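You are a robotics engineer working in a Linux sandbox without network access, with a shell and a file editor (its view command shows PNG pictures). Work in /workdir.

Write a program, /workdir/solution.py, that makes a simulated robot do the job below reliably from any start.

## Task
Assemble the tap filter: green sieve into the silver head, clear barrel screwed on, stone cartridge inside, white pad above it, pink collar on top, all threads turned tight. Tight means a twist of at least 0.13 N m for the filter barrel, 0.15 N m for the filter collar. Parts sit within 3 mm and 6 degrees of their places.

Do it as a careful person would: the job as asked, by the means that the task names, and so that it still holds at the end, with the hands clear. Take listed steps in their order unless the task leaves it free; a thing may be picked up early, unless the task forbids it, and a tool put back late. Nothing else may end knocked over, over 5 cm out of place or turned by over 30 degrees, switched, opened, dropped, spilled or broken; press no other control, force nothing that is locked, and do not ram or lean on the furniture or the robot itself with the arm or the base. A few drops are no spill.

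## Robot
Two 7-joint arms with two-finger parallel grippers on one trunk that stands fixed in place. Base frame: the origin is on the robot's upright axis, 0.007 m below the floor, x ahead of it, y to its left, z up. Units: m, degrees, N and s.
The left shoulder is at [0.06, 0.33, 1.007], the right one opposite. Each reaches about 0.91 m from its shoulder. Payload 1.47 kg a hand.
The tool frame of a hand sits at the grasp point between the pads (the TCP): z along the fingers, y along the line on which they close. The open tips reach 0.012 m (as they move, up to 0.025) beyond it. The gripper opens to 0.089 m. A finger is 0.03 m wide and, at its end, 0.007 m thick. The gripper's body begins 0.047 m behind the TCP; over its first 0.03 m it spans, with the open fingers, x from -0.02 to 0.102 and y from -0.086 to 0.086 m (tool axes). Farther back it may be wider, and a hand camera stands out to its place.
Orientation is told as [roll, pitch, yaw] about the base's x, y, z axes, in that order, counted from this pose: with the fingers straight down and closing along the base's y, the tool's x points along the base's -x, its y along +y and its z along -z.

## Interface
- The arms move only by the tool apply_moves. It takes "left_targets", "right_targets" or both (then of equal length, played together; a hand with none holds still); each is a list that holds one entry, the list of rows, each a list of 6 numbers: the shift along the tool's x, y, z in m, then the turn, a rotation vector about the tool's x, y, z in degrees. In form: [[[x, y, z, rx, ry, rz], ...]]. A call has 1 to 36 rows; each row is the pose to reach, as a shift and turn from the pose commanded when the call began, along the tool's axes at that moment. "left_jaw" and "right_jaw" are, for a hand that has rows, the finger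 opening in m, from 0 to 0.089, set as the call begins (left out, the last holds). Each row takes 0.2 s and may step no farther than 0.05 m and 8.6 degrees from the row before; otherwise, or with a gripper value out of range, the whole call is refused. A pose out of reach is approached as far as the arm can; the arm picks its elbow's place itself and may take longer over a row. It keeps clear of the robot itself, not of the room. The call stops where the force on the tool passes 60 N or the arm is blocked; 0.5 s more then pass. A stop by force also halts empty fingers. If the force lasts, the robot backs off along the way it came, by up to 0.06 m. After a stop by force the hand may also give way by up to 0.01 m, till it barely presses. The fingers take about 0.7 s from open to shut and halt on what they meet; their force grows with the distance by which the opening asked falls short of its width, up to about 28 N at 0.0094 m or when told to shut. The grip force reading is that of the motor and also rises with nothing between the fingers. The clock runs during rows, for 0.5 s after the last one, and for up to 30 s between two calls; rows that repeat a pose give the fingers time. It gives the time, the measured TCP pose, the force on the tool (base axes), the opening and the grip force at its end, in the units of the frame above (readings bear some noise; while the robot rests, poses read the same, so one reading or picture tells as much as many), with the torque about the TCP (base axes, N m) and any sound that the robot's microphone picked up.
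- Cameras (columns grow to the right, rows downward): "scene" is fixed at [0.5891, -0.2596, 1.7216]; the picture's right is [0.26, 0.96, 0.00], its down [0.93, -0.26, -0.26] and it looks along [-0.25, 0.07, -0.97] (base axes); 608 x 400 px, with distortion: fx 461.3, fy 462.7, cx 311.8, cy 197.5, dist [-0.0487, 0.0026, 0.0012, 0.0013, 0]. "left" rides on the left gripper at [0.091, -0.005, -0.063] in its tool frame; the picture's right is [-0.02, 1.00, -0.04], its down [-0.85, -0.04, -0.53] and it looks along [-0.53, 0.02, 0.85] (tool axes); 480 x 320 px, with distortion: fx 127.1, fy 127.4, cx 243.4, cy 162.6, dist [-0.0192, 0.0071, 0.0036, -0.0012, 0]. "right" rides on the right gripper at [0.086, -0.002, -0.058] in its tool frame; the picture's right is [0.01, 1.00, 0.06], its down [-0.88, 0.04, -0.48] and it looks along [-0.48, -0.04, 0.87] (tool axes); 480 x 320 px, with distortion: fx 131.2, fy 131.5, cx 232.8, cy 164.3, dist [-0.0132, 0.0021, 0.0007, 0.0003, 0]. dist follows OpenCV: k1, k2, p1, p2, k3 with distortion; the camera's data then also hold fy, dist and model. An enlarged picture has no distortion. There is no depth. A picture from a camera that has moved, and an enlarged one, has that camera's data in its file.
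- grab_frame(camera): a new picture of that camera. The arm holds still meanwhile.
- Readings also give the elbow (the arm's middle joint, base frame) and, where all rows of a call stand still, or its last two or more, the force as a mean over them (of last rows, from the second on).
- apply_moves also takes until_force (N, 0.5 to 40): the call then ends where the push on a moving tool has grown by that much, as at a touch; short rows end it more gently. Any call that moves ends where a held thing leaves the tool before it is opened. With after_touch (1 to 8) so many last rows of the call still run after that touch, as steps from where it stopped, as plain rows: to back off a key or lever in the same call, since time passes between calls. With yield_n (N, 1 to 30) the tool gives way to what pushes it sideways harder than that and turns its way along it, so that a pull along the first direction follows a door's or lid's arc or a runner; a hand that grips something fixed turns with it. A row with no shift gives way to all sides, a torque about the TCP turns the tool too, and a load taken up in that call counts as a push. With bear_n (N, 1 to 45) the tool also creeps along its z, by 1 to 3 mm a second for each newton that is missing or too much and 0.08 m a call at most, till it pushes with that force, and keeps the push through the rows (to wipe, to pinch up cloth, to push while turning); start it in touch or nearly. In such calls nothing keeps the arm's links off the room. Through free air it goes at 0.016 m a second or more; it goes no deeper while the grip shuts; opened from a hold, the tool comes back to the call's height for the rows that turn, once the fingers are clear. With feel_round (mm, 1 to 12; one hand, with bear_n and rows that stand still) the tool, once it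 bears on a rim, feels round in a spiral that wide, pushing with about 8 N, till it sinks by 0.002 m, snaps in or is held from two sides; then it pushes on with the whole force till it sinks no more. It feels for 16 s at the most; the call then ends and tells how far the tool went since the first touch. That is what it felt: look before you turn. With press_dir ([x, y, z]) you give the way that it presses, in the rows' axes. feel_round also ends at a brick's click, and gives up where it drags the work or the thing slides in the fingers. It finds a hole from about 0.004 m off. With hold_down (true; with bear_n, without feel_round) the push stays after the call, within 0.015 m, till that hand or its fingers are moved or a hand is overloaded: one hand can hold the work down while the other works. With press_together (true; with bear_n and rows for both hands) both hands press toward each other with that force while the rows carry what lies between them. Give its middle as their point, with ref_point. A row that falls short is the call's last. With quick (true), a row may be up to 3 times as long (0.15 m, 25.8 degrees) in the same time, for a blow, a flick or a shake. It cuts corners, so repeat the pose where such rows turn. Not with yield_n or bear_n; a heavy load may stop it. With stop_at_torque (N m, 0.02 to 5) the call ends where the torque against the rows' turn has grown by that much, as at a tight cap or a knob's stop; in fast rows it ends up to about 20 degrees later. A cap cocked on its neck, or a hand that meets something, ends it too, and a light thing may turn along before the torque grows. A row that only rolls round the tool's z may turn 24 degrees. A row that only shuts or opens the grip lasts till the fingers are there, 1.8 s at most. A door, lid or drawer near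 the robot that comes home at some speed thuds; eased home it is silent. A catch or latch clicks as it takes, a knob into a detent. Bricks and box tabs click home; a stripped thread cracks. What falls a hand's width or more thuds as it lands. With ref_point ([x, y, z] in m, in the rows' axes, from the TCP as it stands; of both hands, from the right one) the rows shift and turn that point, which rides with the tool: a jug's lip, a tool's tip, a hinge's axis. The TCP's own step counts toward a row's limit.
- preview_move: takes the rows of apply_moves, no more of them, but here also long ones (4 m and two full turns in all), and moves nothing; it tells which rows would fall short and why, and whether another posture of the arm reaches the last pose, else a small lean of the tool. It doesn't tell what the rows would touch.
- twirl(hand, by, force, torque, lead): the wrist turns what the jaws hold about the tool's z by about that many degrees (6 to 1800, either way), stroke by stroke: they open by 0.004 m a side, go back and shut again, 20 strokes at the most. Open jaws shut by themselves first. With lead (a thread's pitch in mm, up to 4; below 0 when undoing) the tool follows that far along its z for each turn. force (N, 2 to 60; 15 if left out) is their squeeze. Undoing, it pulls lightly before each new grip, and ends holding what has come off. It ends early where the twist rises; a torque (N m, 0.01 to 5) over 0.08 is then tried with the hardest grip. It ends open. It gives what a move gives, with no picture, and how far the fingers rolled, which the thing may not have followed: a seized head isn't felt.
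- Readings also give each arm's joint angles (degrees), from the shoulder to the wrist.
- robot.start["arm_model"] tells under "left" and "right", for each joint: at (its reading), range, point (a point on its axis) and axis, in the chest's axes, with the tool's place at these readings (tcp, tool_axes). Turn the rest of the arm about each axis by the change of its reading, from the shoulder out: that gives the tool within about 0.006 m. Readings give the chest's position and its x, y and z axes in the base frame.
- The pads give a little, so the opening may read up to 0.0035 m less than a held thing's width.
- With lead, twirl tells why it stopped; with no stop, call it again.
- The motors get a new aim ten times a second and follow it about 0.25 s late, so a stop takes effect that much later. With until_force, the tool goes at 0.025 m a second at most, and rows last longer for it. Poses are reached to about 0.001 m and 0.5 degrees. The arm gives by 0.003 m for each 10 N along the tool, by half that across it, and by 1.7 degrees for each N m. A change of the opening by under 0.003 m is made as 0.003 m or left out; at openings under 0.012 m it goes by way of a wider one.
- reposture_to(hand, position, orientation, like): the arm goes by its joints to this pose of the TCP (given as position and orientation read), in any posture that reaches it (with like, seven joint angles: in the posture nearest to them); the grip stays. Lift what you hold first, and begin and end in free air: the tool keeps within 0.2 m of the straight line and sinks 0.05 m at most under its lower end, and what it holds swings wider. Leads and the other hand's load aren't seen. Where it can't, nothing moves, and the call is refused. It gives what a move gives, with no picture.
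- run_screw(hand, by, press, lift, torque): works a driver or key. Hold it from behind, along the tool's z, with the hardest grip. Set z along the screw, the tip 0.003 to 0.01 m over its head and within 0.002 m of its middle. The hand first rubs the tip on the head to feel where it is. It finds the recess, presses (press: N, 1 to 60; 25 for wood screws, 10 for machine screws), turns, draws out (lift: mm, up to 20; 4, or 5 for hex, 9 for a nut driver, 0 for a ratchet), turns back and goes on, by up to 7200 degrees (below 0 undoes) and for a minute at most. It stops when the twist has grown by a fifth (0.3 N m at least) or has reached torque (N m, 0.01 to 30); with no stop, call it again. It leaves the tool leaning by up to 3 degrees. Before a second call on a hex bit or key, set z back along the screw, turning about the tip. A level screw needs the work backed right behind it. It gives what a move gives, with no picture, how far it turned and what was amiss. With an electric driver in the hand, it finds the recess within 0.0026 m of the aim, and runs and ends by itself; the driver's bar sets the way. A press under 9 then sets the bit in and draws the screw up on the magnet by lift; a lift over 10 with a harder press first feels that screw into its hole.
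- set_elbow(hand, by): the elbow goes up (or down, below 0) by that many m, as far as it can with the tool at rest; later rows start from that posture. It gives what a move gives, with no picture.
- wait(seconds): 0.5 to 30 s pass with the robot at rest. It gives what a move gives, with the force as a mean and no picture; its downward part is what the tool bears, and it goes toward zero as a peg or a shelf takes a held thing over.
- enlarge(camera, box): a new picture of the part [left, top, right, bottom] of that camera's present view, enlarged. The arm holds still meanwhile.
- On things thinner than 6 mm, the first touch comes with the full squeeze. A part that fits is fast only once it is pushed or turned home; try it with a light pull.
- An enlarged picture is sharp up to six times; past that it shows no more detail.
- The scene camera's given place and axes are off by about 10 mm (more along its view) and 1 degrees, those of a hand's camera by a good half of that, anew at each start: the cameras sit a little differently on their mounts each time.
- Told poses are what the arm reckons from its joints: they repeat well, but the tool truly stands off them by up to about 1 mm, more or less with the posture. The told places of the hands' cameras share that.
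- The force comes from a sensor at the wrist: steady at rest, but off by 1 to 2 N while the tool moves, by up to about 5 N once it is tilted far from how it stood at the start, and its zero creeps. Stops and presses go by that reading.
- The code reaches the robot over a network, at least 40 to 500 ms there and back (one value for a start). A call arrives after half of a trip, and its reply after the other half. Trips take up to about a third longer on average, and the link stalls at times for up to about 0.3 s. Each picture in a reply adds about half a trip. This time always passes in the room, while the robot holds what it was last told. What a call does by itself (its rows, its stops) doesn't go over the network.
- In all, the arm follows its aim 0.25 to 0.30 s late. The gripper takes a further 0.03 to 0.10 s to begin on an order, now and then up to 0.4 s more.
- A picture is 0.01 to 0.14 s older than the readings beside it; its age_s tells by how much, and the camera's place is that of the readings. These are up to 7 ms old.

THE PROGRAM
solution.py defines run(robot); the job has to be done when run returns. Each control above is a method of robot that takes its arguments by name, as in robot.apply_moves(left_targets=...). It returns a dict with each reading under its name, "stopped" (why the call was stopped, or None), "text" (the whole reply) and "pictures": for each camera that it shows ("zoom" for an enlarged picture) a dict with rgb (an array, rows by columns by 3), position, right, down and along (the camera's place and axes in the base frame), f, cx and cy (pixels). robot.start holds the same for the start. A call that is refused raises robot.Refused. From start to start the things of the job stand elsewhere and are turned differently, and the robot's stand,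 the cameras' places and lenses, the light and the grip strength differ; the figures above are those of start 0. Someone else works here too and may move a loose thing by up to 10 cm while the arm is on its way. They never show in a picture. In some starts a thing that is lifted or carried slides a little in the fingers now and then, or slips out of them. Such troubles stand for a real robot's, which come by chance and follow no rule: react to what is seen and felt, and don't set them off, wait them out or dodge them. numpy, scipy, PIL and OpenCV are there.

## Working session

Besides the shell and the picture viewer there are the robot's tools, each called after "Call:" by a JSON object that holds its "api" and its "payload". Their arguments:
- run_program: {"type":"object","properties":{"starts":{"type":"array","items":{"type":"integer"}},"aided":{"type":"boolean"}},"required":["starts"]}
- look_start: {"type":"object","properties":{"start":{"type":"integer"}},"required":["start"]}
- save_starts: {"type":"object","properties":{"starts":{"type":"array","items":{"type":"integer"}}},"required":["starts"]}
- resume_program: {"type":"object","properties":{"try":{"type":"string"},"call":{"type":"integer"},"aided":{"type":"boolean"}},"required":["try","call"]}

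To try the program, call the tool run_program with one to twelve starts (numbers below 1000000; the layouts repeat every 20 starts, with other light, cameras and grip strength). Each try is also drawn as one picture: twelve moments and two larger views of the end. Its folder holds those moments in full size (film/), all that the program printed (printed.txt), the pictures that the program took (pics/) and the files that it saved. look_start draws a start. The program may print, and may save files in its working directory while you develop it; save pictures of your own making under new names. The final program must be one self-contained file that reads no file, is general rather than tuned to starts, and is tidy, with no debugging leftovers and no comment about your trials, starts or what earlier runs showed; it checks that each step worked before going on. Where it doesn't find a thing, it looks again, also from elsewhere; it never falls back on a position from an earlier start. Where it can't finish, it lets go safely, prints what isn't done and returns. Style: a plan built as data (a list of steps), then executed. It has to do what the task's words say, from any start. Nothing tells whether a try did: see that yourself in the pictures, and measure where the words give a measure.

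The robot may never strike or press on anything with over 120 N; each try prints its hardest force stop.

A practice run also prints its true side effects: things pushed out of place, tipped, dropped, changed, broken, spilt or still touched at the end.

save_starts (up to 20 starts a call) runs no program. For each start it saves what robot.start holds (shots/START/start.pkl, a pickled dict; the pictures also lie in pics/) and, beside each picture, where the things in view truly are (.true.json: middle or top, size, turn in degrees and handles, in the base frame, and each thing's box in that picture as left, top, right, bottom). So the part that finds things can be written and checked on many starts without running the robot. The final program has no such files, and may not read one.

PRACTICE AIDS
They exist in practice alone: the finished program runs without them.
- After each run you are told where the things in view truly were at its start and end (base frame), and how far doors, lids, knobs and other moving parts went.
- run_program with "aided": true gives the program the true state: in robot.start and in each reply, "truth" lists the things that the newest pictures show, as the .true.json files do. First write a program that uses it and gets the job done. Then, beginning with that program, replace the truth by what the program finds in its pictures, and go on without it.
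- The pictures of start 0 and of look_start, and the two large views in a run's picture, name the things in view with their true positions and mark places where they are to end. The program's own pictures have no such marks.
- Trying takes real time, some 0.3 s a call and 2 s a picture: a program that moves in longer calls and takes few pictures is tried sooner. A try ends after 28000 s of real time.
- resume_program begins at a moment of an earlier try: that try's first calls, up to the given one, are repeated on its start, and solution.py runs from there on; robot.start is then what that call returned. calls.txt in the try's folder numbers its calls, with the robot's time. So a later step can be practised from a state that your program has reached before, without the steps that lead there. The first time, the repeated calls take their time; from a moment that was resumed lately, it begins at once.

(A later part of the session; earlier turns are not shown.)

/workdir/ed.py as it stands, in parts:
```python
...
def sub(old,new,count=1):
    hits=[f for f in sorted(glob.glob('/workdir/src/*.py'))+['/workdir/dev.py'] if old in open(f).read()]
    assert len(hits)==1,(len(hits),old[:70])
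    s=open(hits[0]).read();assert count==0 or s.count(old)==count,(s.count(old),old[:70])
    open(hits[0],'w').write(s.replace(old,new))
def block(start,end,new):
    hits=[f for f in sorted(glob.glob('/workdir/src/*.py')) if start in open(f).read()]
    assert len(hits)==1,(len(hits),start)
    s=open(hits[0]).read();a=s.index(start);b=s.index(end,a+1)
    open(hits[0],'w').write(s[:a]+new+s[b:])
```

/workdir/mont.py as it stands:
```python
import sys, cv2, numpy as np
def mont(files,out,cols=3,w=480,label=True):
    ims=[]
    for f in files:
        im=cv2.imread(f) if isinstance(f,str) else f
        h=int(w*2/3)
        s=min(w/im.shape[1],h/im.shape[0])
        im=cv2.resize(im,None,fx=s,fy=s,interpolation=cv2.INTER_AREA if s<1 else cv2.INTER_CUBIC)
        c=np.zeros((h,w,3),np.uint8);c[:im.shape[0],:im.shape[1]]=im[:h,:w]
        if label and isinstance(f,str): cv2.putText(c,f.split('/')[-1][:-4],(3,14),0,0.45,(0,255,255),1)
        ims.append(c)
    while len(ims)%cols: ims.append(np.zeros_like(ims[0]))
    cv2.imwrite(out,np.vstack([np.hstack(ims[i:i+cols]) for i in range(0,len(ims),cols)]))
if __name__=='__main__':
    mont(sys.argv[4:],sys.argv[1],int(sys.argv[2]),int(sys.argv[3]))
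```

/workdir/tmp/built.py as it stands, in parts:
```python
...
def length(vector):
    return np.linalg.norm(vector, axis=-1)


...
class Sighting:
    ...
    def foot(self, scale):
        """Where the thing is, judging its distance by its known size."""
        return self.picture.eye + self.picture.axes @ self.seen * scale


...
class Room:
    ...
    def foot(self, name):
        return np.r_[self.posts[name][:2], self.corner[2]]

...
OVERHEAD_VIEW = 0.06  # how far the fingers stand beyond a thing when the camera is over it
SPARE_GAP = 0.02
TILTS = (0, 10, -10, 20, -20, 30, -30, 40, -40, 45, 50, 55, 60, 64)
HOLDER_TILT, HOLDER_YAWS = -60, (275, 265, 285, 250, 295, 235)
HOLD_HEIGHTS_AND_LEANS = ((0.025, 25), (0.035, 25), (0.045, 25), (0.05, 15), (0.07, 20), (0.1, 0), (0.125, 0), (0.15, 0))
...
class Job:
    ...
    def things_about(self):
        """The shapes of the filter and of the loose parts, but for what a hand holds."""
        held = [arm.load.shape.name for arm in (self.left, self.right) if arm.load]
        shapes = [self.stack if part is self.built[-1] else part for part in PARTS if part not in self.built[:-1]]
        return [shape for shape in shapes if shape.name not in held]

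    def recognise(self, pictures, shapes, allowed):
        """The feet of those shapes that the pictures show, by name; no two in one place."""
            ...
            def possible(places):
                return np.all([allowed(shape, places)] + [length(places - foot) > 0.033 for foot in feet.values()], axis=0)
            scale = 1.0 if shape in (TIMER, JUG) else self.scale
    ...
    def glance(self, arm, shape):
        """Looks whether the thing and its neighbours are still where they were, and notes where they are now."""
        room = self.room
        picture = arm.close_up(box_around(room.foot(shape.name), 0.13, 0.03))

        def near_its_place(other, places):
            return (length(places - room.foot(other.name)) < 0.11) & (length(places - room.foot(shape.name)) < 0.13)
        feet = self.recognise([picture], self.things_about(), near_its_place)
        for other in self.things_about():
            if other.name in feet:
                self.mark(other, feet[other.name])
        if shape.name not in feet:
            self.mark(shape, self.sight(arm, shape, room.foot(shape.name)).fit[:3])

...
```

```bash
cd /workdir && tail -c +29001 src/50_job.py; cat build.sh; cat dev.py 2>/dev/null || cat src/dev.py
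```

```text
r the torque."""
        right, left, load = self.right, self.left, self.right.load
        (first, last), strokes_over_torque = hold.stroke, 0

        def pose(yaw):
            return hold.leaning(load.pose(hold.foot, yaw))

        def resistance():
            return -right.reading("torque") @ right.axes[:, 2]
        for _ in range(24):
            zero = resistance()
            left.squeeze(self.size(HEAD.width))
            note("held", zero, right.reading("force"), right.reading("torque"), left.gap)
            right.play([pose(yaw) for yaw in np.arange(first, last, -2.5)], stop_at_torque=0.06)
            while resistance() - zero < FIRM_TWIST and right.aim[5] > last:
                right.play([pose(right.aim[5] - 1.5)])
                note("twist", first - right.aim[5], resistance() - zero)
            borne = resistance()
            left.set_jaw(0.075)
            borne -= resistance()
            note("released", borne, resistance())
            strokes_over_torque += borne > 1.25 * torque
            if borne > 1.6 * torque or strokes_over_torque == 2:
                return
            right.move(pose(first))
        raise Setback("the thread does not get tight")

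    def inspect(self):
        """Checks that the filter stands upright and is as tall as it should be."""
        proud = self.look_at_filter().foot(self.scale)[2] - self.room.corner[2]
        note("inspect", proud / MM)
        if abs(proud) > 3 * MM:
            raise Setback(f"the {self.built[-1].name} sits {proud / MM:+.0f} mm off its height")

    def withdraw(self):
        self.rest(self.left)
        self.rest(self.right)

    # ---- after a setback

    def free_hands(self):
        """Lets go of everything safely and draws back."""
        for arm in (self.left, self.right):
            if not arm.load:
                self.let_go(arm, SPARE_GAP if arm.gap > 0.01 else 0)
            if arm.position[2] < self.room.corner[2] + 0.21:
                arm.draw_back(0.02 if arm.load else 0.07)
            if arm.load:
                self.room.posts.pop(arm.load.shape.name, None)
                self.set_down(arm, itertools.chain(self.handy_spots(arm.load.shape, arm.position),
                                                   self.room.free_spots(arm.position, 0.035)))
            self.rest(self.left)

    def recover(self):
        """Gets ready for another try, which grips things from another side."""
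        self.yaw_bias = {0: 50, 50: -50, -50: 0}[self.yaw_bias]
        if self.room:
            self.free_hands()
            self.room.leeway = 0.0
            self.survey()
            if not self.room.doubt:
                self.make_room()

    def give_up(self):
        if self.room:
            self.free_hands()
            self.withdraw()


# ---------------------------------------------------------------- the plan


@dataclass(frozen=True)
class Step:
    what: str
    action: callable
    arguments: tuple = ()


PLAN = [
    Step("find the counter", Job.find_room),
    Step("find the parts", Job.survey),
    Step("feel the counter's height", Job.feel_counter),
    Step("calibrate the right camera", Job.calibrate, ("right",)),
    Step("measure where things stand", Job.redraw_room),
    Step("stand the head where there is room", Job.make_room),
    Step("put the sieve into the head", Job.drop_in, (SIEVE,)),
    Step("screw the barrel on", Job.screw_on, (BARREL,)),
    Step("turn the barrel tight", Job.tighten, (0.13,)),
    Step("check the barrel's seat", Job.inspect),
    Step("put the cartridge into the barrel", Job.drop_in, (CARTRIDGE,)),
    Step("lay the pad on the cartridge", Job.drop_in, (PAD,)),
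    Step("screw the collar on", Job.screw_on, (COLLAR,)),
    Step("turn the collar tight", Job.tighten, (0.15,)),
    Step("check the collar's seat", Job.inspect),
    Step("take the hands away", Job.withdraw),
]
GIVE_UP = Step("let go safely", Job.give_up)
TRIES_PER_STEP = 6


def attempt(job, step, recover_first=False):
    """Tries the step once. Returns whether it worked."""
    try:
        if recover_first:
            job.recover()
        step.action(job, *step.arguments)
    except Setback as setback:
        print(f"Setback while trying to {step.what}: {setback}")
        return False
    return True


def carry_out(job, step):
    return any(attempt(job, step, recover_first=tries > 0) for tries in range(TRIES_PER_STEP))


def run(robot):
    job = Job(robot)
    for index, step in enumerate(PLAN):
        if not carry_out(job, step):
            attempt(job, GIVE_UP)
            print("Not done:", "; ".join(undone.what for undone in PLAN[index:]))
            return
    print("The tap filter is assembled.")
#!/bin/bash
# build.sh dev | final
cd /workdir
if [ "$1" = dev ]; then cat src/*.py dev.py > solution.py; else cat src/*.py | grep -v '^ *note(' > solution.py; fi
python3 -c "import ast;ast.parse(open('solution.py').read())" && wc -l solution.py


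# ======== development wrapper: logs only
import json as _json, time as _time, traceback as _tb
_LOG = open("log.txt", "w")
_T = {}
np.set_printoptions(suppress=True, precision=2, linewidth=200)
def note(*a):
    _LOG.write("   " + " ".join("%.3f" % x if isinstance(x, (float, np.floating)) else str(x) for x in a) + "\n"); _LOG.flush()
class _Spy:
    def __init__(s, robot): s.r = robot; s.start = robot.start; s.Refused = robot.Refused; s.n = 0; s.t = 0; s.z = 0
    def __getattr__(s, k):
        def f(**kw):
            r = getattr(s.r, k)(**kw); s.n += 1; s.t = r.get("time_s", s.t)
            s.z = getattr(s, "z", 0) + (k == "enlarge")
            for t in r.get("truth") or []: _T[t["name"].split()[-1]] = t
            if r.get("stopped") and "until_force" not in kw: note("call", s.n, k, "STOPPED", r["stopped"][:110])
            txt = r.get("text", "")
            for w in ("leant", "short", "thud", "crack", "sound", "heard", "click"):
                if w in txt: i = txt.index(w); note("call", s.n, "TEXT", txt[max(0, i - 60):i + 80].replace("\n", " | ")); break
            return r
        return f
_run, _carry = run, carry_out
def _state(job):
    if "head" not in _T: return
    h = np.array(_T["head"]["centre"]); out = []
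    for p in job.built:
        t = _T.get(p.name)
        if t: out.append("%s%s t%s" % (p.name[:3], np.r_[(np.array(t["centre"]) - h)[:2] * 1e3, (t["foot_top_z"][0] - _T["head"]["foot_top_z"][0]) * 1e3 - p.seat * job.scale].round(0), t.get("tilt")))
    note("TRUE", *out)
def _err(job):
    if "head" in _T and job.room:
        note("MAP", *["%s%s" % (n[:3], ((job.room.foot(n) - _T[n]["centre"])[:2] * 1e3).round(0)) for n in job.room.posts if n in _T and n != "jug"],
             "z0 %.1f" % ((job.room.corner[2] - _T["head"]["foot_top_z"][0]) * 1e3), "scale %.3f/%.3f" % (job.scale, np.mean([_T[p.name]["size"][0] / p.width * 1e3 for p in (HEAD, SIEVE, CARTRIDGE, PAD) if p.name in _T])))
def carry_out(job, step):
    _LOG.write("## call %d t=%.0f cpu=%.0f %s\n" % (_SPY.n, _SPY.t, _time.process_time(), step.what))
    ok = _carry(job, step)
    if step.action in (Job.survey, Job.redraw_room): _err(job)
    elif step.action in (Job.drop_in, Job.inspect): _state(job)
    return ok
_init = Setback.__init__
def _si(self, *a):
    _init(self, *a); note("SETBACK call", _SPY.n, "zoom", _SPY.z, a[0][:120], "<", " ".join(f.name for f in _tb.extract_stack()[-6:-1]))
def _si2(self, *a):
    _si(self, *a)
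    if _JOB and any(w in a[0] for w in ("free way", "neither", "no room", "no free", "not found")):
        import pickle
        j = _JOB[0]; arms = {s: {k: (dict(vars(v), shape=v.shape.name) if k == "load" and v else v) for k, v in vars(getattr(j, s)).items() if k not in ("robot", "model", "readings", "lens", "partner")} for s in ("left", "right")}
        start = dict(_SPY.start); start["pictures"] = {k: {**v, "rgb": v["rgb"][:1]} for k, v in start["pictures"].items()}
        pickle.dump(dict(start=start, readings={k: v for k, v in j.left.readings.items() if k != "pictures"}, arms=arms, room=vars(j.room), scale=j.scale, built=[p.name for p in j.built]), open("state%d.pkl" % _SPY.n, "wb"))
Setback.__init__ = _si2
_JOB = []
_ji = Job.__init__
def _j(self, robot): _ji(self, robot); _JOB.append(self)
Job.__init__ = _j
def _head_seen(job):
    foot = job.room.foot("head"); p = job.right.close_up(box_around(foot, 0.03, 0.03))
    fit, score = p.refine(HEAD.rings[1:3], np.r_[foot, job.scale, 0, 0], (0, 1), (3.0, 1.2, 0.6))
    return ((fit[:3] - foot) @ job.right.axes / MM)[:2]
_close = Job.close_on
def _c(self, arm, shape, above, grasp):
    note("pick", shape.name, arm.side, "call", _SPY.n, "uv", self.room.local(grasp[:3])[:2], "yaw-easy %.0f tilt %.0f" % (grasp[5] - arm.easy_yaw(grasp), grasp[3:5] @ level(grasp[5] + 90)[:2]), arm.joints.round().astype(int))
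    _close(self, arm, shape, above, grasp)
Job.close_on = _c
_PL = []
_play = Arm.play
def _p(self, poses, jaw=None, **o):
    q, a = self.joints, self.aim; r = _play(self, poses, jaw, **o)
    if not r: _PL.append((self.side, q, a, np.array(poses), self.joints))
    return r
Arm.play = _p
def run(robot):
    global _SPY
    _SPY = _Spy(robot)
    _run(_SPY)
    import pickle; pickle.dump((robot.start["arm_model"], _PL), open("plays.pkl", "wb"))
    _LOG.write("## end call %d t=%.0f cpu=%.0f\n" % (_SPY.n, _SPY.t, _time.process_time())); _LOG.flush()
TRIES_PER_STEP = 3
```

```bash
cd /workdir && cat ed.py sb.sh; grep -h "SETBACK" runs/0{33,39,40,41,43}_*/log.txt | sed 's/call [0-9]* zoom [0-9]*//; s/call [0-9]*//' | sort | uniq -c | sort -rn | cut -c1-200 | head -70
```

```text
import glob
def sub(old,new,count=1):
    hits=[f for f in sorted(glob.glob('/workdir/src/*.py'))+['/workdir/dev.py'] if old in open(f).read()]
    assert len(hits)==1,(len(hits),old[:70])
    s=open(hits[0]).read();assert count==0 or s.count(old)==count,(s.count(old),old[:70])
    open(hits[0],'w').write(s.replace(old,new))
def block(start,end,new):
    hits=[f for f in sorted(glob.glob('/workdir/src/*.py')) if start in open(f).read()]
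    assert len(hits)==1,(len(hits),start)
    s=open(hits[0]).read();a=s.index(start);b=s.index(end,a+1)
    open(hits[0],'w').write(s[:a]+new+s[b:])
#!/bin/bash
for d in runs/$1_start*; do grep -E "SETBACK|TEXT|RIM" $d/log.txt | sed "s/< .* attempt/</; s/<genexpr>//; s/is not to be seen where it should be/NOTSEEN/; s/^ *SETBACK/${d##*start}/; s/ *call \([0-9]*\) TEXT/${d##*start} call \1 TEXT/" | cut -c1-${2:-150}; done
      7    SETBACK  neither hand can get at the pad < drop_in bring_over take lift _si2
      5    SETBACK  the sieve is not to be seen where it should be < pick _c close_on sight _si2
      4    SETBACK  the sieve has slid in the fingers < attempt drop_in bring_over check_load _si2
      4    SETBACK  the right hand finds no free way < bring_over take set_down reach _si2
      4    SETBACK  the left hand fell short of its pose < rest reach try_reach move _si2
      3    SETBACK  the right hand finds no free way < give_up withdraw rest reach _si2
      3    SETBACK  the right hand finds no free way < attempt feel_counter feel_height reach _si2
      3    SETBACK  the head slipped out of the fingers < move _p play take_in _si2
      3    SETBACK  the head is not to be seen where it should be < attempt drop_in bring_over sight _si2
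      3    SETBACK  the counter's edge and the wall are not in sight < carry_out <genexpr> attempt find_room _si2
      3    SETBACK  the cartridge slipped out of the fingers < move _p play take_in _si2
      3    SETBACK  the cartridge is not to be seen where it should be < pick _c close_on sight _si2
      2    SETBACK  the sieve caught on the rim < carry_out <genexpr> attempt drop_in _si2
      2    SETBACK  the barrel has slid in the fingers < attempt screw_on bring_over check_load _si2
      2    SETBACK  not found standing on the counter: collar, sieve, cartridge, pad, head < <genexpr> attempt recover survey _si2
      2    SETBACK  not found standing on the counter: collar, cartridge, pad, head < <genexpr> attempt recover survey _si2
      1    SETBACK  too few views for the left camera < recover make_room lift calibrate _si2
      1    SETBACK  there is no room to hold the filter with both hands < carry_out <genexpr> attempt tighten _si2
      1    SETBACK  the sieve is not to be seen where it should be < <genexpr> attempt calibrate sight _si2
      1    SETBACK  the right hand finds no free way < attempt tighten set_down reach _si2
      1    SETBACK  the right hand fell short of its pose < set_down reach try_reach move _si2
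      1    SETBACK  the right hand fell short of its pose < attempt recover free_hands move _si2
      1    SETBACK  the right hand fell short of its pose < attempt give_up free_hands move _si2
      1    SETBACK  the pad is not to be seen where it should be < lift pick glance sight _si2
      1    SETBACK  the head is not to be seen where it should be < pick _c close_on sight _si2
      1    SETBACK  the head is not to be seen where it should be < lift pick glance sight _si2
      1    SETBACK  the head is not to be seen where it should be < attempt tighten check_load sight _si2
      1    SETBACK  the head has slid in the fingers < <genexpr> attempt tighten check_load _si2
      1    SETBACK  the collar slipped out of the fingers < move _p play take_in _si2
      1    SETBACK  the collar is not to be seen where it should be < <genexpr> attempt calibrate sight _si2
      1    SETBACK  the barrel rides on the rim < carry_out <genexpr> attempt screw_on _si2
      1    SETBACK  the barrel is not to be seen where it should be < lift pick glance sight _si2
      1    SETBACK  not found standing on the counter: pad < <genexpr> attempt redraw_room survey _si2
      1    SETBACK  not found standing on the counter: collar, sieve, cartridge, pad, head < <genexpr> attempt redraw_room survey _si2
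```

```bash
cd /workdir && python3 - <<'EOF'
from ed import *
block('''        def near_its_place(other, places):''','''        feet = self.recognise([picture]''','''        def near_its_place(thing, places):
            not_at_others = [length(places - room.foot(other.name)) > LEAST_SPACING
                             for other in self.things_about() if other.name != thing.name]
            return np.all([length(places - room.foot(thing.name)) < 0.11,
                           length(places - room.foot(shape.name)) < 0.13, *not_at_others], axis=0)
''')
sub('''length(places - foot) > 0.033 for foot''','''length(places - foot) > LEAST_SPACING for foot''')
sub('''SPARE_GAP = 0.02
''','''SPARE_GAP = 0.02
LEAST_SPACING = 0.033  # between the middles of two parts
''')
sub('TRIES_PER_STEP = 3','TRIES_PER_STEP = 6')
EOF
grep -n "TRIES_PER_STEP" src/*.py dev.py; ./build.sh dev
```

```text
src/50_job.py:651:TRIES_PER_STEP = 6
src/50_job.py:667:    return any(attempt(job, step, recover_first=tries > 0) for tries in range(TRIES_PER_STEP))
dev.py:78:TRIES_PER_STEP = 6
1552 solution.py
```

Call:
{"api": "run_program", "payload": {"starts": [102,103,104,105,106,107,108,113,116,118,119,120]}}

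```text
start 102: the program ran to its end; ended at 583 s after 351 calls; force stops 0; side effects: none; picture: runs/044_start102/film.png
truly, at the start (base frame, m): filter head middle [0.732, -0.25, 0.768], turned 110.0 degrees; filter sieve middle [0.703, -0.386, 0.766], turned -71.0 degrees; stone cartridge middle [0.683, -0.138, 0.772], turned 92.0 degrees; filter pad middle [0.606, -0.149, 0.762], turned -90.0 degrees; filter barrel middle [0.796, -0.095, 0.782], turned 78.0 degrees; filter collar middle [0.754, -0.181, 0.769], turned -51.0 degrees; kitchen scale tare button middle [0.746, 0.117, 0.776], slid to -0.0 (shut 0.0, open 0.002)
truly, at the end (base frame, m): filter head middle [0.678, -0.249, 0.768], turned 40.0 degrees; filter sieve middle [0.679, -0.25, 0.77], turned -156.0 degrees; stone cartridge middle [0.678, -0.25, 0.795], turned 97.0 degrees; filter pad middle [0.678, -0.251, 0.815], turned -79.0 degrees; filter barrel middle [0.678, -0.249, 0.797], turned 152.0 degrees; filter collar middle [0.678, -0.249, 0.825], turned 114.0 degrees
truly, parts that move: kitchen scale tare button slides from 0 (shut) to 2 (open) mm: -0 at the start, -0 to -0 on the way, -0 at the end; food cupboard door turns from 0 (shut) to 88 (open) degrees: 0 at the start, 0 to 0 on the way, 0 at the end; dial turns from 0 (shut) to 355 (open) degrees: 0 at the start, 0 to 0 on the way, 0 at the end; top drawer slides from 0 (shut) to 380 (open) mm: 51.2 at the start, 51.2 to 51.2 on the way, 51.2 at the end; middle drawer slides from 0 (shut) to 380 (open) mm: 72.6 at the start, 72.6 to 72.6 on the way, 72.6 at the end; rice cooker heat dial turns from 210 (shut) to 0 (open) degrees: 210 at the start, 210 to 210 on the way, 210 at the end
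Setback while trying to put the sieve into the head: the sieve is not to be seen where it should be
The tap filter is assembled.

start 103: the program ran to its end; ended at 707 s after 389 calls; force stops 0; side effects: none; picture: runs/044_start103/film.png
truly, at the start (base frame, m): filter head middle [0.553, 0.112, 0.769], turned 63.0 degrees; filter sieve middle [0.601, -0.261, 0.767], turned 49.0 degrees; stone cartridge middle [0.448, -0.351, 0.773], turned -84.0 degrees; filter pad middle [0.509, -0.083, 0.762], turned 91.0 degrees; filter barrel middle [0.413, -0.229, 0.784], turned 120.0 degrees; filter collar middle [0.479, -0.018, 0.77], turned 162.0 degrees; dial middle [0.655, -0.024, 0.805], turned to 0.0 degrees (shut 0.0, open 355.0); measuring jug middle [0.696, -0.159, 0.829], turned -39.0 degrees; kitchen timer middle [0.655, -0.024, 0.774], turned -71.0 degrees
truly, at the end (base frame, m): filter head middle [0.554, 0.112, 0.769], turned -33.0 degrees; filter sieve middle [0.554, 0.111, 0.771], turned -49.0 degrees; stone cartridge middle [0.553, 0.111, 0.798], turned -66.0 degrees; filter pad middle [0.553, 0.111, 0.82], turned 111.0 degrees; filter barrel middle [0.554, 0.112, 0.8], turned -149.0 degrees; filter collar middle [0.554, 0.112, 0.83], turned -64.0 degrees; measuring jug middle [0.696, -0.159, 0.829], turned -39.0 degrees
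truly, parts that move: dial turns from 0 (shut) to 355 (open) degrees: 0 at the start, 0 to 0 on the way, 0 at the end; food cupboard door turns from 0 (shut) to 88 (open) degrees: 0 at the start, 0 to 0 on the way, 0 at the end; rice cooker heat dial turns from 210 (shut) to 0 (open) degrees: 210 at the start, 210 to 210 on the way, 210 at the end; kitchen scale tare button slides from 0 (shut) to 2 (open) mm: -0 at the start, -0 to -0 on the way, -0 at the end; top drawer slides from 0 (shut) to 380 (open) mm: 0 at the start, 0 to 0 on the way, 0 at the end; middle drawer slides from 0 (shut) to 380 (open) mm: 68.3 at the start, 68.3 to 68.3 on the way, 68.3 at the end
Setback while trying to put the cartridge into the barrel: the cartridge is not to be seen where it should be
The tap filter is assembled.

start 104: the program ran to its end; ended at 579 s after 341 calls; force stops 0; side effects: none; picture: runs/044_start104/film.png
truly, at the start (base frame, m): filter head middle [0.598, -0.181, 0.752], turned 126.0 degrees; filter sieve middle [0.451, -0.128, 0.75], turned 116.0 degrees; stone cartridge middle [0.547, -0.289, 0.756], turned -3.0 degrees; filter pad middle [0.473, -0.325, 0.745], turned -117.0 degrees; filter barrel middle [0.617, 0.001, 0.766], turned -74.0 degrees; filter collar middle [0.49, -0.491, 0.752], turned -160.0 degrees; kitchen scale tare button middle [0.633, 0.2, 0.759], slid to -0.0 (shut 0.0, open 0.002); dial middle [0.743, -0.042, 0.788], turned to 0.0 degrees (shut 0.0, open 355.0); kitchen timer middle [0.743, -0.042, 0.757], turned -117.0 degrees; kitchen scale middle [0.734, 0.185, 0.749], turned -131.0 degrees
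truly, at the end (base frame, m): filter head middle [0.598, -0.183, 0.752], turned -124.0 degrees; filter sieve middle [0.597, -0.183, 0.754], turned -133.0 degrees; stone cartridge middle [0.597, -0.184, 0.78], turned -9.0 degrees; filter pad middle [0.597, -0.184, 0.801], turned -115.0 degrees; filter barrel middle [0.598, -0.183, 0.782], turned -114.0 degrees; filter collar middle [0.598, -0.183, 0.811], turned 83.0 degrees
truly, parts that move: kitchen scale tare button slides from 0 (shut) to 2 (open) mm: -0 at the start, -0 to -0 on the way, -0 at the end; dial turns from 0 (shut) to 355 (open) degrees: 0 at the start, 0 to 0 on the way, 0 at the end; rice cooker heat dial turns from 210 (shut) to 0 (open) degrees: 210 at the start, 210 to 210 on the way, 210 at the end; food cupboard door turns from 0 (shut) to 88 (open) degrees: 0 at the start, 0 to 0 on the way, 0 at the end; top drawer slides from 0 (shut) to 380 (open) mm: 0 at the start, 0 to 0 on the way, 0 at the end; middle drawer slides from 0 (shut) to 380 (open) mm: 54.6 at the start, 54.6 to 54.6 on the way, 54.6 at the end
The tap filter is assembled.

start 105: the program ran to its end; ended at 202 s after 150 calls; force stops 0; side effects: none; picture: runs/044_start105/film.png
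truly, at the start (base frame, m): filter head middle [0.646, -0.099, 0.766], turned 168.0 degrees; filter sieve middle [0.625, -0.034, 0.764], turned 95.0 degrees; stone cartridge middle [0.705, -0.282, 0.77], turned 20.0 degrees; filter pad middle [0.63, -0.272, 0.759], turned -33.0 degrees; filter barrel middle [0.789, -0.102, 0.781], turned -43.0 degrees; filter collar middle [0.609, -0.457, 0.767], turned 23.0 degrees
truly, at the end (base frame, m): filter head middle [0.675, -0.15, 0.766], turned 164.0 degrees; filter sieve middle [0.629, -0.071, 0.77], turned 27.0 degrees; stone cartridge middle [0.705, -0.282, 0.77], turned 20.0 degrees; filter pad middle [0.63, -0.272, 0.759], turned -33.0 degrees; filter barrel middle [0.789, -0.102, 0.781], turned -43.0 degrees; filter collar middle [0.609, -0.457, 0.767], turned 23.0 degrees
truly, parts that move: dial turns from 0 (shut) to 355 (open) degrees: 0 at the start, 0 to 0 on the way, 0 at the end; kitchen scale tare button slides from 0 (shut) to 2 (open) mm: -0 at the start, -0 to -0 on the way, -0 at the end; rice cooker heat dial turns from 210 (shut) to 0 (open) degrees: 210 at the start, 210 to 210 on the way, 210 at the end; food cupboard door turns from 0 (shut) to 88 (open) degrees: 0 at the start, 0 to 0 on the way, 0 at the end; top drawer slides from 0 (shut) to 380 (open) mm: 75.2 at the start, 75.2 to 75.2 on the way, 75.2 at the end; middle drawer slides from 0 (shut) to 380 (open) mm: 75.7 at the start, 75.7 to 75.7 on the way, 75.7 at the end
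Setback while trying to put the sieve into the head: the sieve slipped out of the fingers
Setback while trying to put the sieve into the head: the sieve is not to be seen where it should be
Setback while trying to put the sieve into the head: the sieve is not to be seen where it should be
Setback while trying to put the sieve into the head: the sieve is not to be seen where it should be
Setback while trying to put the sieve into the head: the sieve is not to be seen where it should be
Setback while trying to put the sieve into the head: the sieve is not to be seen where it should be
Not done: put the sieve into the head; screw the barrel on; turn the barrel tight; check the barrel's seat; put the cartridge into the barrel; lay the pad on the cartridge; screw the collar on; turn the collar tight; check the collar's seat; take the hands away

start 106: the program ran to its end; ended at 591 s after 358 calls; force stops 0; side effects: none; picture: runs/044_start106/film.png
truly, at the start (base frame, m): filter head middle [0.644, 0.165, 0.753], turned -54.0 degrees; filter sieve middle [0.46, 0.121, 0.751], turned -179.0 degrees; stone cartridge middle [0.536, 0.029, 0.757], turned -126.0 degrees; filter pad middle [0.526, -0.113, 0.746], turned 86.0 degrees; filter barrel middle [0.513, 0.128, 0.767], turned 155.0 degrees; filter collar middle [0.663, -0.05, 0.754], turned 60.0 degrees; kitchen scale tare button middle [0.59, 0.342, 0.76], slid to -0.0 (shut 0.0, open 0.002); kitchen scale middle [0.69, 0.366, 0.75], turned -109.0 degrees; measuring jug middle [0.8, -0.074, 0.813], turned -87.0 degrees; top drawer middle [0.55, 0.339, 0.611], slid to 0.0267 (shut 0.0, open 0.38)
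truly, at the end (base frame, m): filter head middle [0.608, 0.073, 0.753], turned -42.0 degrees; filter sieve middle [0.609, 0.073, 0.755], turned -171.0 degrees; stone cartridge middle [0.608, 0.072, 0.781], turned 19.0 degrees; filter pad middle [0.608, 0.073, 0.803], turned -128.0 degrees; filter barrel middle [0.608, 0.073, 0.784], turned 71.0 degrees; filter collar middle [0.608, 0.073, 0.814], turned 126.0 degrees
truly, parts that move: kitchen scale tare button slides from 0 (shut) to 2 (open) mm: -0 at the start, -0 to -0 on the way, -0 at the end; top drawer slides from 0 (shut) to 380 (open) mm: 26.7 at the start, 26.7 to 26.7 on the way, 26.7 at the end; food cupboard door turns from 0 (shut) to 88 (open) degrees: 0 at the start, 0 to 0 on the way, 0 at the end; dial turns from 0 (shut) to 355 (open) degrees: 0 at the start, 0 to 0 on the way, 0 at the end; rice cooker heat dial turns from 210 (shut) to 0 (open) degrees: 210 at the start, 210 to 210 on the way, 210 at the end
Setback while trying to stand the head where there is room: the head is not to be seen where it should be
The tap filter is assembled.

start 107: the program ran to its end; ended at 760 s after 444 calls; force stops 0; side effects: none; picture: runs/044_start107/film.png
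truly, at the start (base frame, m): filter head middle [0.558, 0.04, 0.757], turned 33.0 degrees; filter sieve middle [0.478, 0.073, 0.755], turned -144.0 degrees; stone cartridge middle [0.534, -0.178, 0.761], turned 41.0 degrees; filter pad middle [0.526, -0.048, 0.751], turned 107.0 degrees; filter barrel middle [0.437, -0.183, 0.77], turned 112.0 degrees; filter collar middle [0.657, -0.294, 0.758], turned 36.0 degrees; kitchen scale tare button middle [0.582, 0.181, 0.765], slid to -0.0 (shut 0.0, open 0.002); measuring jug middle [0.743, -0.108, 0.819], turned -68.0 degrees; kitchen scale middle [0.617, 0.276, 0.755], turned -53.0 degrees
truly, at the end (base frame, m): filter head middle [0.577, 0.026, 0.757], turned 119.0 degrees; filter sieve middle [0.577, 0.025, 0.759], turned -59.0 degrees; stone cartridge middle [0.577, 0.025, 0.783], turned 96.0 degrees; filter pad middle [0.578, 0.025, 0.803], turned 154.0 degrees; filter barrel middle [0.577, 0.026, 0.785], turned -84.0 degrees; filter collar middle [0.577, 0.026, 0.813], turned 170.0 degrees
truly, parts that move: kitchen scale tare button slides from 0 (shut) to 2 (open) mm: -0 at the start, -0 to -0 on the way, -0 at the end; dial turns from 0 (shut) to 355 (open) degrees: 0 at the start, 0 to 0 on the way, 0 at the end; top drawer slides from 0 (shut) to 380 (open) mm: 0 at the start, 0 to 0 on the way, 0 at the end; food cupboard door turns from 0 (shut) to 88 (open) degrees: 0 at the start, 0 to 0 on the way, 0 at the end; middle drawer slides from 0 (shut) to 380 (open) mm: 0 at the start, 0 to 0 on the way, 0 at the end; rice cooker heat dial turns from 210 (shut) to 0 (open) degrees: 210 at the start, 210 to 210 on the way, 210 at the end
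Setback while trying to put the sieve into the head: the head is not to be seen where it should be
The tap filter is assembled.

start 108: the program ran to its end; ended at 718 s after 472 calls; force stops 0; side effects: none; picture: runs/044_start108/film.png
truly, at the start (base frame, m): filter head middle [0.572, -0.359, 0.762], turned 16.0 degrees; filter sieve middle [0.448, -0.271, 0.76], turned -113.0 degrees; stone cartridge middle [0.588, -0.264, 0.766], turned -120.0 degrees; filter pad middle [0.415, -0.517, 0.755], turned -150.0 degrees; filter barrel middle [0.489, -0.196, 0.777], turned -37.0 degrees; filter collar middle [0.567, -0.532, 0.763], turned -68.0 degrees; kitchen scale tare button middle [0.678, -0.041, 0.768], slid to -0.0 (shut 0.0, open 0.002); dial middle [0.773, -0.187, 0.797], turned to 0.0 degrees (shut 0.0, open 355.0); kitchen scale middle [0.766, 0.011, 0.758], turned -92.0 degrees; kitchen timer middle [0.773, -0.187, 0.766], turned -79.0 degrees
truly, at the end (base frame, m): filter head middle [0.574, -0.361, 0.762], turned 99.0 degrees; filter sieve middle [0.574, -0.362, 0.764], turned -24.0 degrees; stone cartridge middle [0.574, -0.362, 0.792], turned -143.0 degrees; filter pad middle [0.574, -0.362, 0.815], turned -153.0 degrees; filter barrel middle [0.574, -0.361, 0.795], turned -113.0 degrees; filter collar middle [0.574, -0.361, 0.826], turned -139.0 degrees
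truly, parts that move: kitchen scale tare button slides from 0 (shut) to 2 (open) mm: -0 at the start, -0 to -0 on the way, -0 at the end; dial turns from 0 (shut) to 355 (open) degrees: 0 at the start, 0 to 0 on the way, 0 at the end; food cupboard door turns from 0 (shut) to 88 (open) degrees: 0 at the start, 0 to 0 on the way, 0 at the end; rice cooker heat dial turns from 210 (shut) to 0 (open) degrees: 210 at the start, 210 to 210 on the way, 210 at the end; top drawer slides from 0 (shut) to 380 (open) mm: 34.4 at the start, 34.4 to 34.4 on the way, 34.4 at the end
Setback while trying to put the cartridge into the barrel: the cartridge slipped out of the fingers
Setback while trying to put the cartridge into the barrel: the cartridge slipped out of the fingers
The tap filter is assembled.

start 113: the program ran to its end; ended at 1016 s after 519 calls; force stops 0; side effects: none; picture: runs/044_start113/film.png
truly, at the start (base frame, m): filter head middle [0.626, -0.178, 0.761], turned -54.0 degrees; filter sieve middle [0.668, -0.04, 0.759], turned -113.0 degrees; stone cartridge middle [0.669, 0.114, 0.765], turned 105.0 degrees; filter pad middle [0.823, -0.303, 0.754], turned 64.0 degrees; filter barrel middle [0.549, -0.017, 0.776], turned 89.0 degrees; filter collar middle [0.615, -0.332, 0.761], turned -121.0 degrees; kitchen scale tare button middle [0.649, 0.242, 0.767], slid to -0.0 (shut 0.0, open 0.002); kitchen scale middle [0.745, 0.277, 0.757], turned -102.0 degrees
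truly, at the end (base frame, m): filter head middle [0.585, -0.13, 0.761], turned 112.0 degrees; filter sieve middle [0.585, -0.131, 0.763], turned 46.0 degrees; stone cartridge middle [0.586, -0.131, 0.791], turned 169.0 degrees; filter pad middle [0.585, -0.132, 0.814], turned -179.0 degrees; filter barrel middle [0.585, -0.13, 0.793], turned 80.0 degrees; filter collar middle [0.585, -0.13, 0.825], turned 170.0 degrees
truly, parts that move: kitchen scale tare button slides from 0 (shut) to 2 (open) mm: -0 at the start, -0 to -0 on the way, -0 at the end; dial turns from 0 (shut) to 355 (open) degrees: -0 at the start, -0 to -0 on the way, -0 at the end; top drawer slides from 0 (shut) to 380 (open) mm: 0 at the start, 0 to 0 on the way, 0 at the end; middle drawer slides from 0 (shut) to 380 (open) mm: 41.7 at the start, 41.7 to 41.7 on the way, 41.7 at the end; food cupboard door turns from 0 (shut) to 88 (open) degrees: 0 at the start, 0 to 0 on the way, 0 at the end; rice cooker heat dial turns from 210 (shut) to 0 (open) degrees: 210 at the start, 210 to 210 on the way, 210 at the end
The tap filter is assembled.

start 116: the program ran to its end; ended at 578 s after 336 calls; force stops 0; side effects: none; picture: runs/044_start116/film.png
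truly, at the start (base frame, m): filter head middle [0.632, -0.051, 0.756], turned 129.0 degrees; filter sieve middle [0.7, -0.156, 0.754], turned -91.0 degrees; stone cartridge middle [0.721, -0.335, 0.76], turned -161.0 degrees; filter pad middle [0.674, -0.268, 0.749], turned -158.0 degrees; filter barrel middle [0.723, -0.042, 0.771], turned 50.0 degrees; filter collar middle [0.613, -0.217, 0.756], turned 89.0 degrees; kitchen scale tare button middle [0.749, 0.276, 0.762], slid to -0.0 (shut 0.0, open 0.002)
truly, at the end (base frame, m): filter head middle [0.633, -0.052, 0.756], turned -38.0 degrees; filter sieve middle [0.633, -0.053, 0.758], turned 102.0 degrees; stone cartridge middle [0.633, -0.053, 0.786], turned 31.0 degrees; filter pad middle [0.633, -0.053, 0.808], turned 50.0 degrees; filter barrel middle [0.633, -0.052, 0.788], turned 176.0 degrees; filter collar middle [0.633, -0.052, 0.82], turned -147.0 degrees
truly, parts that move: kitchen scale tare button slides from 0 (shut) to 2 (open) mm: -0 at the start, -0 to -0 on the way, -0 at the end; dial turns from 0 (shut) to 355 (open) degrees: 0 at the start, 0 to 0 on the way, 0 at the end; top drawer slides from 0 (shut) to 380 (open) mm: 0 at the start, 0 to 0 on the way, 0 at the end; food cupboard door turns from 0 (shut) to 88 (open) degrees: 13.6 at the start, 13.6 to 13.6 on the way, 13.6 at the end; middle drawer slides from 0 (shut) to 380 (open) mm: 0 at the start, 0 to 0 on the way, 0 at the end; rice cooker heat dial turns from 210 (shut) to 0 (open) degrees: 210 at the start, 210 to 210 on the way, 210 at the end
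The tap filter is assembled.

start 118: the program ran to its end; ended at 742 s after 362 calls; force stops 0; side effects: none; picture: runs/044_start118/film.png
truly, at the start (base frame, m): filter head middle [0.688, -0.073, 0.77], turned -30.0 degrees; filter sieve middle [0.59, 0.136, 0.768], turned -119.0 degrees; stone cartridge middle [0.683, -0.237, 0.774], turned 58.0 degrees; filter pad middle [0.786, -0.198, 0.763], turned -70.0 degrees; filter barrel middle [0.585, -0.032, 0.785], turned -44.0 degrees; filter collar middle [0.647, -0.14, 0.771], turned 6.0 degrees; kitchen scale tare button middle [0.661, 0.29, 0.777], slid to -0.0 (shut 0.0, open 0.002); dial middle [0.807, 0.149, 0.806], turned to 0.0 degrees (shut 0.0, open 355.0); kitchen timer middle [0.807, 0.149, 0.775], turned -74.0 degrees
truly, at the end (base frame, m): filter head middle [0.688, -0.073, 0.77], turned 78.0 degrees; filter sieve middle [0.688, -0.073, 0.772], turned -15.0 degrees; stone cartridge middle [0.688, -0.074, 0.799], turned 98.0 degrees; filter pad middle [0.687, -0.074, 0.821], turned -21.0 degrees; filter barrel middle [0.688, -0.073, 0.801], turned -3.0 degrees; filter collar middle [0.688, -0.073, 0.831], turned -7.0 degrees
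truly, parts that move: kitchen scale tare button slides from 0 (shut) to 2 (open) mm: -0 at the start, -0 to -0 on the way, -0 at the end; dial turns from 0 (shut) to 355 (open) degrees: 0 at the start, 0 to 0 on the way, 0 at the end; top drawer slides from 0 (shut) to 380 (open) mm: 49.9 at the start, 49.9 to 49.9 on the way, 49.9 at the end; middle drawer slides from 0 (shut) to 380 (open) mm: 0 at the start, 0 to 0 on the way, 0 at the end; food cupboard door turns from 0 (shut) to 88 (open) degrees: 15.6 at the start, 15.6 to 15.6 on the way, 15.6 at the end; rice cooker heat dial turns from 210 (shut) to 0 (open) degrees: 210 at the start, 210 to 210 on the way, 210 at the end
The tap filter is assembled.

start 119: the program ran to its end; ended at 751 s after 461 calls; force stops 0; side effects: none; picture: runs/044_start119/film.png
truly, at the start (base frame, m): filter head middle [0.55, -0.269, 0.763], turned 1.0 degrees; filter sieve middle [0.485, -0.369, 0.761], turned -173.0 degrees; stone cartridge middle [0.641, -0.421, 0.767], turned 49.0 degrees; filter pad middle [0.439, -0.342, 0.757], turned -97.0 degrees; filter barrel middle [0.629, -0.241, 0.778], turned -55.0 degrees; filter collar middle [0.463, -0.581, 0.764], turned -44.0 degrees; kitchen scale tare button middle [0.732, -0.038, 0.77], slid to -0.0 (shut 0.0, open 0.002); dial middle [0.723, -0.253, 0.799], turned to 0.0 degrees (shut 0.0, open 355.0); kitchen timer middle [0.723, -0.253, 0.768], turned -124.0 degrees; measuring jug middle [0.797, -0.405, 0.824], turned -134.0 degrees
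truly, at the end (base frame, m): filter head middle [0.549, -0.307, 0.763], turned -89.0 degrees; filter sieve middle [0.549, -0.308, 0.765], turned 95.0 degrees; stone cartridge middle [0.55, -0.308, 0.792], turned -2.0 degrees; filter pad middle [0.549, -0.308, 0.814], turned -150.0 degrees; filter barrel middle [0.549, -0.307, 0.794], turned -89.0 degrees; filter collar middle [0.549, -0.307, 0.824], turned -9.0 degrees
truly, parts that move: kitchen scale tare button slides from 0 (shut) to 2 (open) mm: -0 at the start, -0 to -0 on the way, -0 at the end; dial turns from 0 (shut) to 355 (open) degrees: 0 at the start, 0 to 0 on the way, 0 at the end; food cupboard door turns from 0 (shut) to 88 (open) degrees: 0 at the start, 0 to 0 on the way, 0 at the end; rice cooker heat dial turns from 210 (shut) to 0 (open) degrees: 210 at the start, 210 to 210 on the way, 210 at the end; top drawer slides from 0 (shut) to 380 (open) mm: 0 at the start, 0 to 0 on the way, 0 at the end; middle drawer slides from 0 (shut) to 380 (open) mm: 0 at the start, 0 to 0 on the way, 0 at the end
The tap filter is assembled.

start 120: the program ran to its end; ended at 769 s after 480 calls; force stops 0; side effects: none; picture: runs/044_start120/film.png
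truly, at the start (base frame, m): filter head middle [0.377, -0.393, 0.77], turned -4.0 degrees; filter sieve middle [0.29, -0.438, 0.767], turned 91.0 degrees; stone cartridge middle [0.485, -0.142, 0.774], turned 43.0 degrees; filter pad middle [0.598, -0.332, 0.763], turned 31.0 degrees; filter barrel middle [0.403, -0.054, 0.784], turned -112.0 degrees; filter collar middle [0.34, -0.301, 0.77], turned -56.0 degrees; dial middle [0.615, -0.03, 0.805], turned to 0.0 degrees (shut 0.0, open 355.0); measuring jug middle [0.629, -0.194, 0.83], turned -115.0 degrees; kitchen scale tare button middle [0.542, 0.041, 0.776], slid to -0.0 (shut 0.0, open 0.002); kitchen timer middle [0.615, -0.03, 0.774], turned -76.0 degrees; kitchen scale middle [0.572, 0.138, 0.766], turned -50.0 degrees
truly, at the end (base frame, m): filter head middle [0.403, -0.227, 0.77], turned -128.0 degrees; filter sieve middle [0.403, -0.228, 0.772], turned -35.0 degrees; stone cartridge middle [0.403, -0.228, 0.799], turned 152.0 degrees; filter pad middle [0.403, -0.229, 0.821], turned 147.0 degrees; filter barrel middle [0.403, -0.227, 0.801], turned -120.0 degrees; filter collar middle [0.403, -0.227, 0.832], turned -149.0 degrees; measuring jug middle [0.629, -0.194, 0.83], turned -115.0 degrees
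truly, parts that move: dial turns from 0 (shut) to 355 (open) degrees: 0 at the start, 0 to 0 on the way, 0 at the end; kitchen scale tare button slides from 0 (shut) to 2 (open) mm: -0 at the start, -0 to -0 on the way, -0 at the end; rice cooker heat dial turns from 210 (shut) to 0 (open) degrees: 210 at the start, 210 to 210 on the way, 210 at the end; top drawer slides from 0 (shut) to 380 (open) mm: 0 at the start, 0 to 0 on the way, 0 at the end; food cupboard door turns from 0 (shut) to 88 (open) degrees: 0 at the start, 0 to 0 on the way, 0 at the end
The tap filter is assembled.
```

```bash
cd /workdir && ./sb.sh 044 && cat z.py && tail -25 runs/044_start105/log.txt | cut -c1-200; grep -n "" runs/044_start105/calls.txt | sed -n 60,80p | cut -c1-250
```

```text
102 call 64 zoom 27 the sieve NOTSEEN < pick _c close_on sight _si2
103 call 195 zoom 41 the cartridge NOTSEEN < pick _c close_on sight _si2
105 call 55 zoom 25 the sieve slipped out of the fingers < move _p play take_in _si2
105 call 81 zoom 35 the sieve NOTSEEN < pick _c close_on sight _si2
105 call 99 zoom 44 the sieve NOTSEEN < pick _c close_on sight _si2
105 call 113 zoom 52 the sieve NOTSEEN < lift pick glance sight _si2
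105 call 128 zoom 60 the sieve NOTSEEN < pick _c close_on sight _si2
105 call 146 zoom 69 the sieve NOTSEEN < pick _c close_on sight _si2
106 call 50 zoom 23 the head NOTSEEN < pick _c close_on sight _si2
107 call 64 zoom 25 the head NOTSEEN < attempt drop_in bring_over sight _si2
108 call 229 zoom 42 the cartridge slipped out of the fingers < move _p play take_in _si2
108 call 248 zoom 50 the cartridge slipped out of the fingers < move _p play take_in _si2
import sys
from data import *
# z.py run cols width start:zoom ...
run,cols,w=map(int,sys.argv[1:4]);fs=[]
for a in sys.argv[4:]:
    s,z=map(int,a.split(':'));f=f'tmp/{s}_{z}.png';cv2.imwrite(f,cv2.imread(zooms(run,s)[z-1]));fs.append(f)
import os;os.system(f'python3 mont.py tmp/m.png {cols} {w} '+' '.join(fs))
## call 18 t=33 cpu=5 calibrate the right camera
   calibrating on sieve
   camera [-3.36 -0.92  3.75  0.35 -0.17  0.36] 0.991 2.972 9
## call 36 t=55 cpu=6 measure where things stand
## call 44 t=60 cpu=10 stand the head where there is room
## call 44 t=60 cpu=10 put the sieve into the head
   pick sieve right call 47 uv [0.09 0.49] yaw-easy 65 tilt 0 [ 24  40   5  81  -3  59 -63]
   overhead [ 0.55  0.32 -0.  ]
   pre [-0.39 -0.43  0.  ] 0.978
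   call 55 apply_moves STOPPED stopped in row 7 (right hand): the held thing left the tool; the commanded pose is now the measured one
   SETBACK call 55 zoom 25 the sieve slipped out of the fingers < move _p play take_in _si2
   pick head right call 68 uv [0.19 0.42] yaw-easy 135 tilt 0 [  13   61   13   46  -11   74 -131]
   pre [ 0.2  -0.18  0.  ] 0.992
   pick sieve right call 79 uv [0.09 0.45] yaw-easy 50 tilt 0 [ 23  37   3  85  -2  58 -49]
   SETBACK call 81 zoom 35 the sieve is not to be seen where it should be < pick _c close_on sight _si2
   pick sieve right call 94 uv [0.09 0.45] yaw-easy -50 tilt 0 [19 37  7 86 -5 58 53]
   overhead [-1.93 -2.59 -0.02]
   SETBACK call 99 zoom 44 the sieve is not to be seen where it should be < pick _c close_on sight _si2
   SETBACK call 113 zoom 52 the sieve is not to be seen where it should be < lift pick glance sight _si2
   pick sieve right call 126 uv [0.09 0.45] yaw-easy 50 tilt 0 [ 11  38  18  85 -13  59 -43]
   SETBACK call 128 zoom 60 the sieve is not to be seen where it should be < pick _c close_on sight _si2
   pick sieve right call 141 uv [0.09 0.45] yaw-easy -50 tilt 0 [  6  39  24  86 -18  59  60]
   overhead [-0.62 -3.16 -0.01]
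   SETBACK call 146 zoom 69 the sieve is not to be seen where it should be < pick _c close_on sight _si2
## end call 150 t=202 cpu=30
60:60 87.8 s enlarge
61:61 87.9 s enlarge
62:62 88.0 s enlarge
63:63 89.0 s apply_moves
64:64 89.1 s enlarge
65:65 89.2 s enlarge
66:66 89.3 s enlarge
67:67 97.9 s apply_moves
68:68 98.0 s enlarge
69:69 99.0 s apply_moves
70:70 102.6 s apply_moves
71:71 102.7 s enlarge
72:72 104.3 s apply_moves
73:73 105.5 s apply_moves
74:74 107.5 s apply_moves
75:75 111.0 s apply_moves
76:76 113.1 s apply_moves
77:77 114.1 s apply_moves
78:78 116.9 s apply_moves
79:79 117.0 s enlarge
80:80 118.5 s apply_moves
```

```bash
cd /workdir && python3 z.py 44 3 480 105:27 105:28 105:34 105:35 105:43 105:44 && cat data.py
```

```text
import glob,json,numpy as np,cv2,types
from common import loadpic
from mont import mont
def lib(upto='40'):
    ns={'__name__':'sol'}
    import sys;sys.modules['sol']=m=types.ModuleType('sol')
    src=''.join(open(f).read() for f in sorted(glob.glob('/workdir/src/*.py')) if f.split('/')[-1][:2]<=upto)
    open('/workdir/tmp/built.py','w').write(src)
    m.note=lambda *a:0
    exec(compile(src,'/workdir/tmp/built.py','exec'),m.__dict__)
    return m
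STARTS=[40,41,42,44,45,46,47,48,49,51,52,53]
ROOMS=json.load(open('/workdir/rooms.json'))
def run022(S,s):
    d=f'/workdir/runs/022_start{s}'
    fs=[f for f in sorted(glob.glob(d+'/pics/*.png')) if '/000_' not in f and 'scene' not in f]
    meta=json.load(open(d+'/meta.json'));T=json.load(open(d+'/truth0.json'))
    assert len(fs)==len(meta)
    arm=types.SimpleNamespace(camera_error=np.zeros(6))
    out=[]
    for f,m in zip(fs,meta):
        p=S.Picture(arm,loadpic(f));p.tag=m['tag'];p.truth={k:np.array(v) for k,v in m['truth'].items()};p.file=f;p.tool=np.array(m['pos']);p.tool_axes=np.array(m['axes'])
        out.append(p)
    return arm,out,T

def draw(S,p,items,crop=True,z=2):
    im=cv2.resize(p.rgb[:,:,::-1].copy(),None,fx=z,fy=z,interpolation=cv2.INTER_CUBIC)
    for rings,f,txt in items:
        px=p.project(S.ring_points(rings,np.array(f,float)[None],p.eye,24)).reshape(-1,2)
        for x,y in px: cv2.circle(im,(int((x+.5)*z),int((y+.5)*z)),1,(0,255,255),-1)
        cv2.putText(im,txt,(int(px[:,0].min()*z),int(px[:,1].max()*z)+18),0,0.6,(0,255,255),2)
    return im
def room_of(S,s,z0):
    th,u0,v0=ROOMS[str(s%20)][:3];th=np.degrees(th)
    return S.Room(u0*S.level(th)+v0*S.level(th+90)+z0*S.UP,th)

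def zooms(run,s): return sorted(glob.glob(f'/workdir/runs/{run:03d}_start{s}/pics/*zoom.png'),key=lambda f:int(f.split('/')[-1].split('_')[0]))

def job_of(S,f):
    import pickle
    d=pickle.load(open(f,'rb'))
    robot=types.SimpleNamespace(start=d['start'])
    j=S.Job(robot);j.left.readings.update(d['readings'])
    j.room=S.Room(None,None);vars(j.room).update(d['room']);j.scale=d['scale']
    by={p.name:p for p in S.PARTS};j.built=[by[n] for n in d['built']]
    for s,v in d['arms'].items():
        a=getattr(j,s);vars(a).update(v)
        if a.load: a.load=S.Load(**dict(a.load,shape=j.stack if a.load['shape']=='head' else by[a.load['shape']]))
    return j
```

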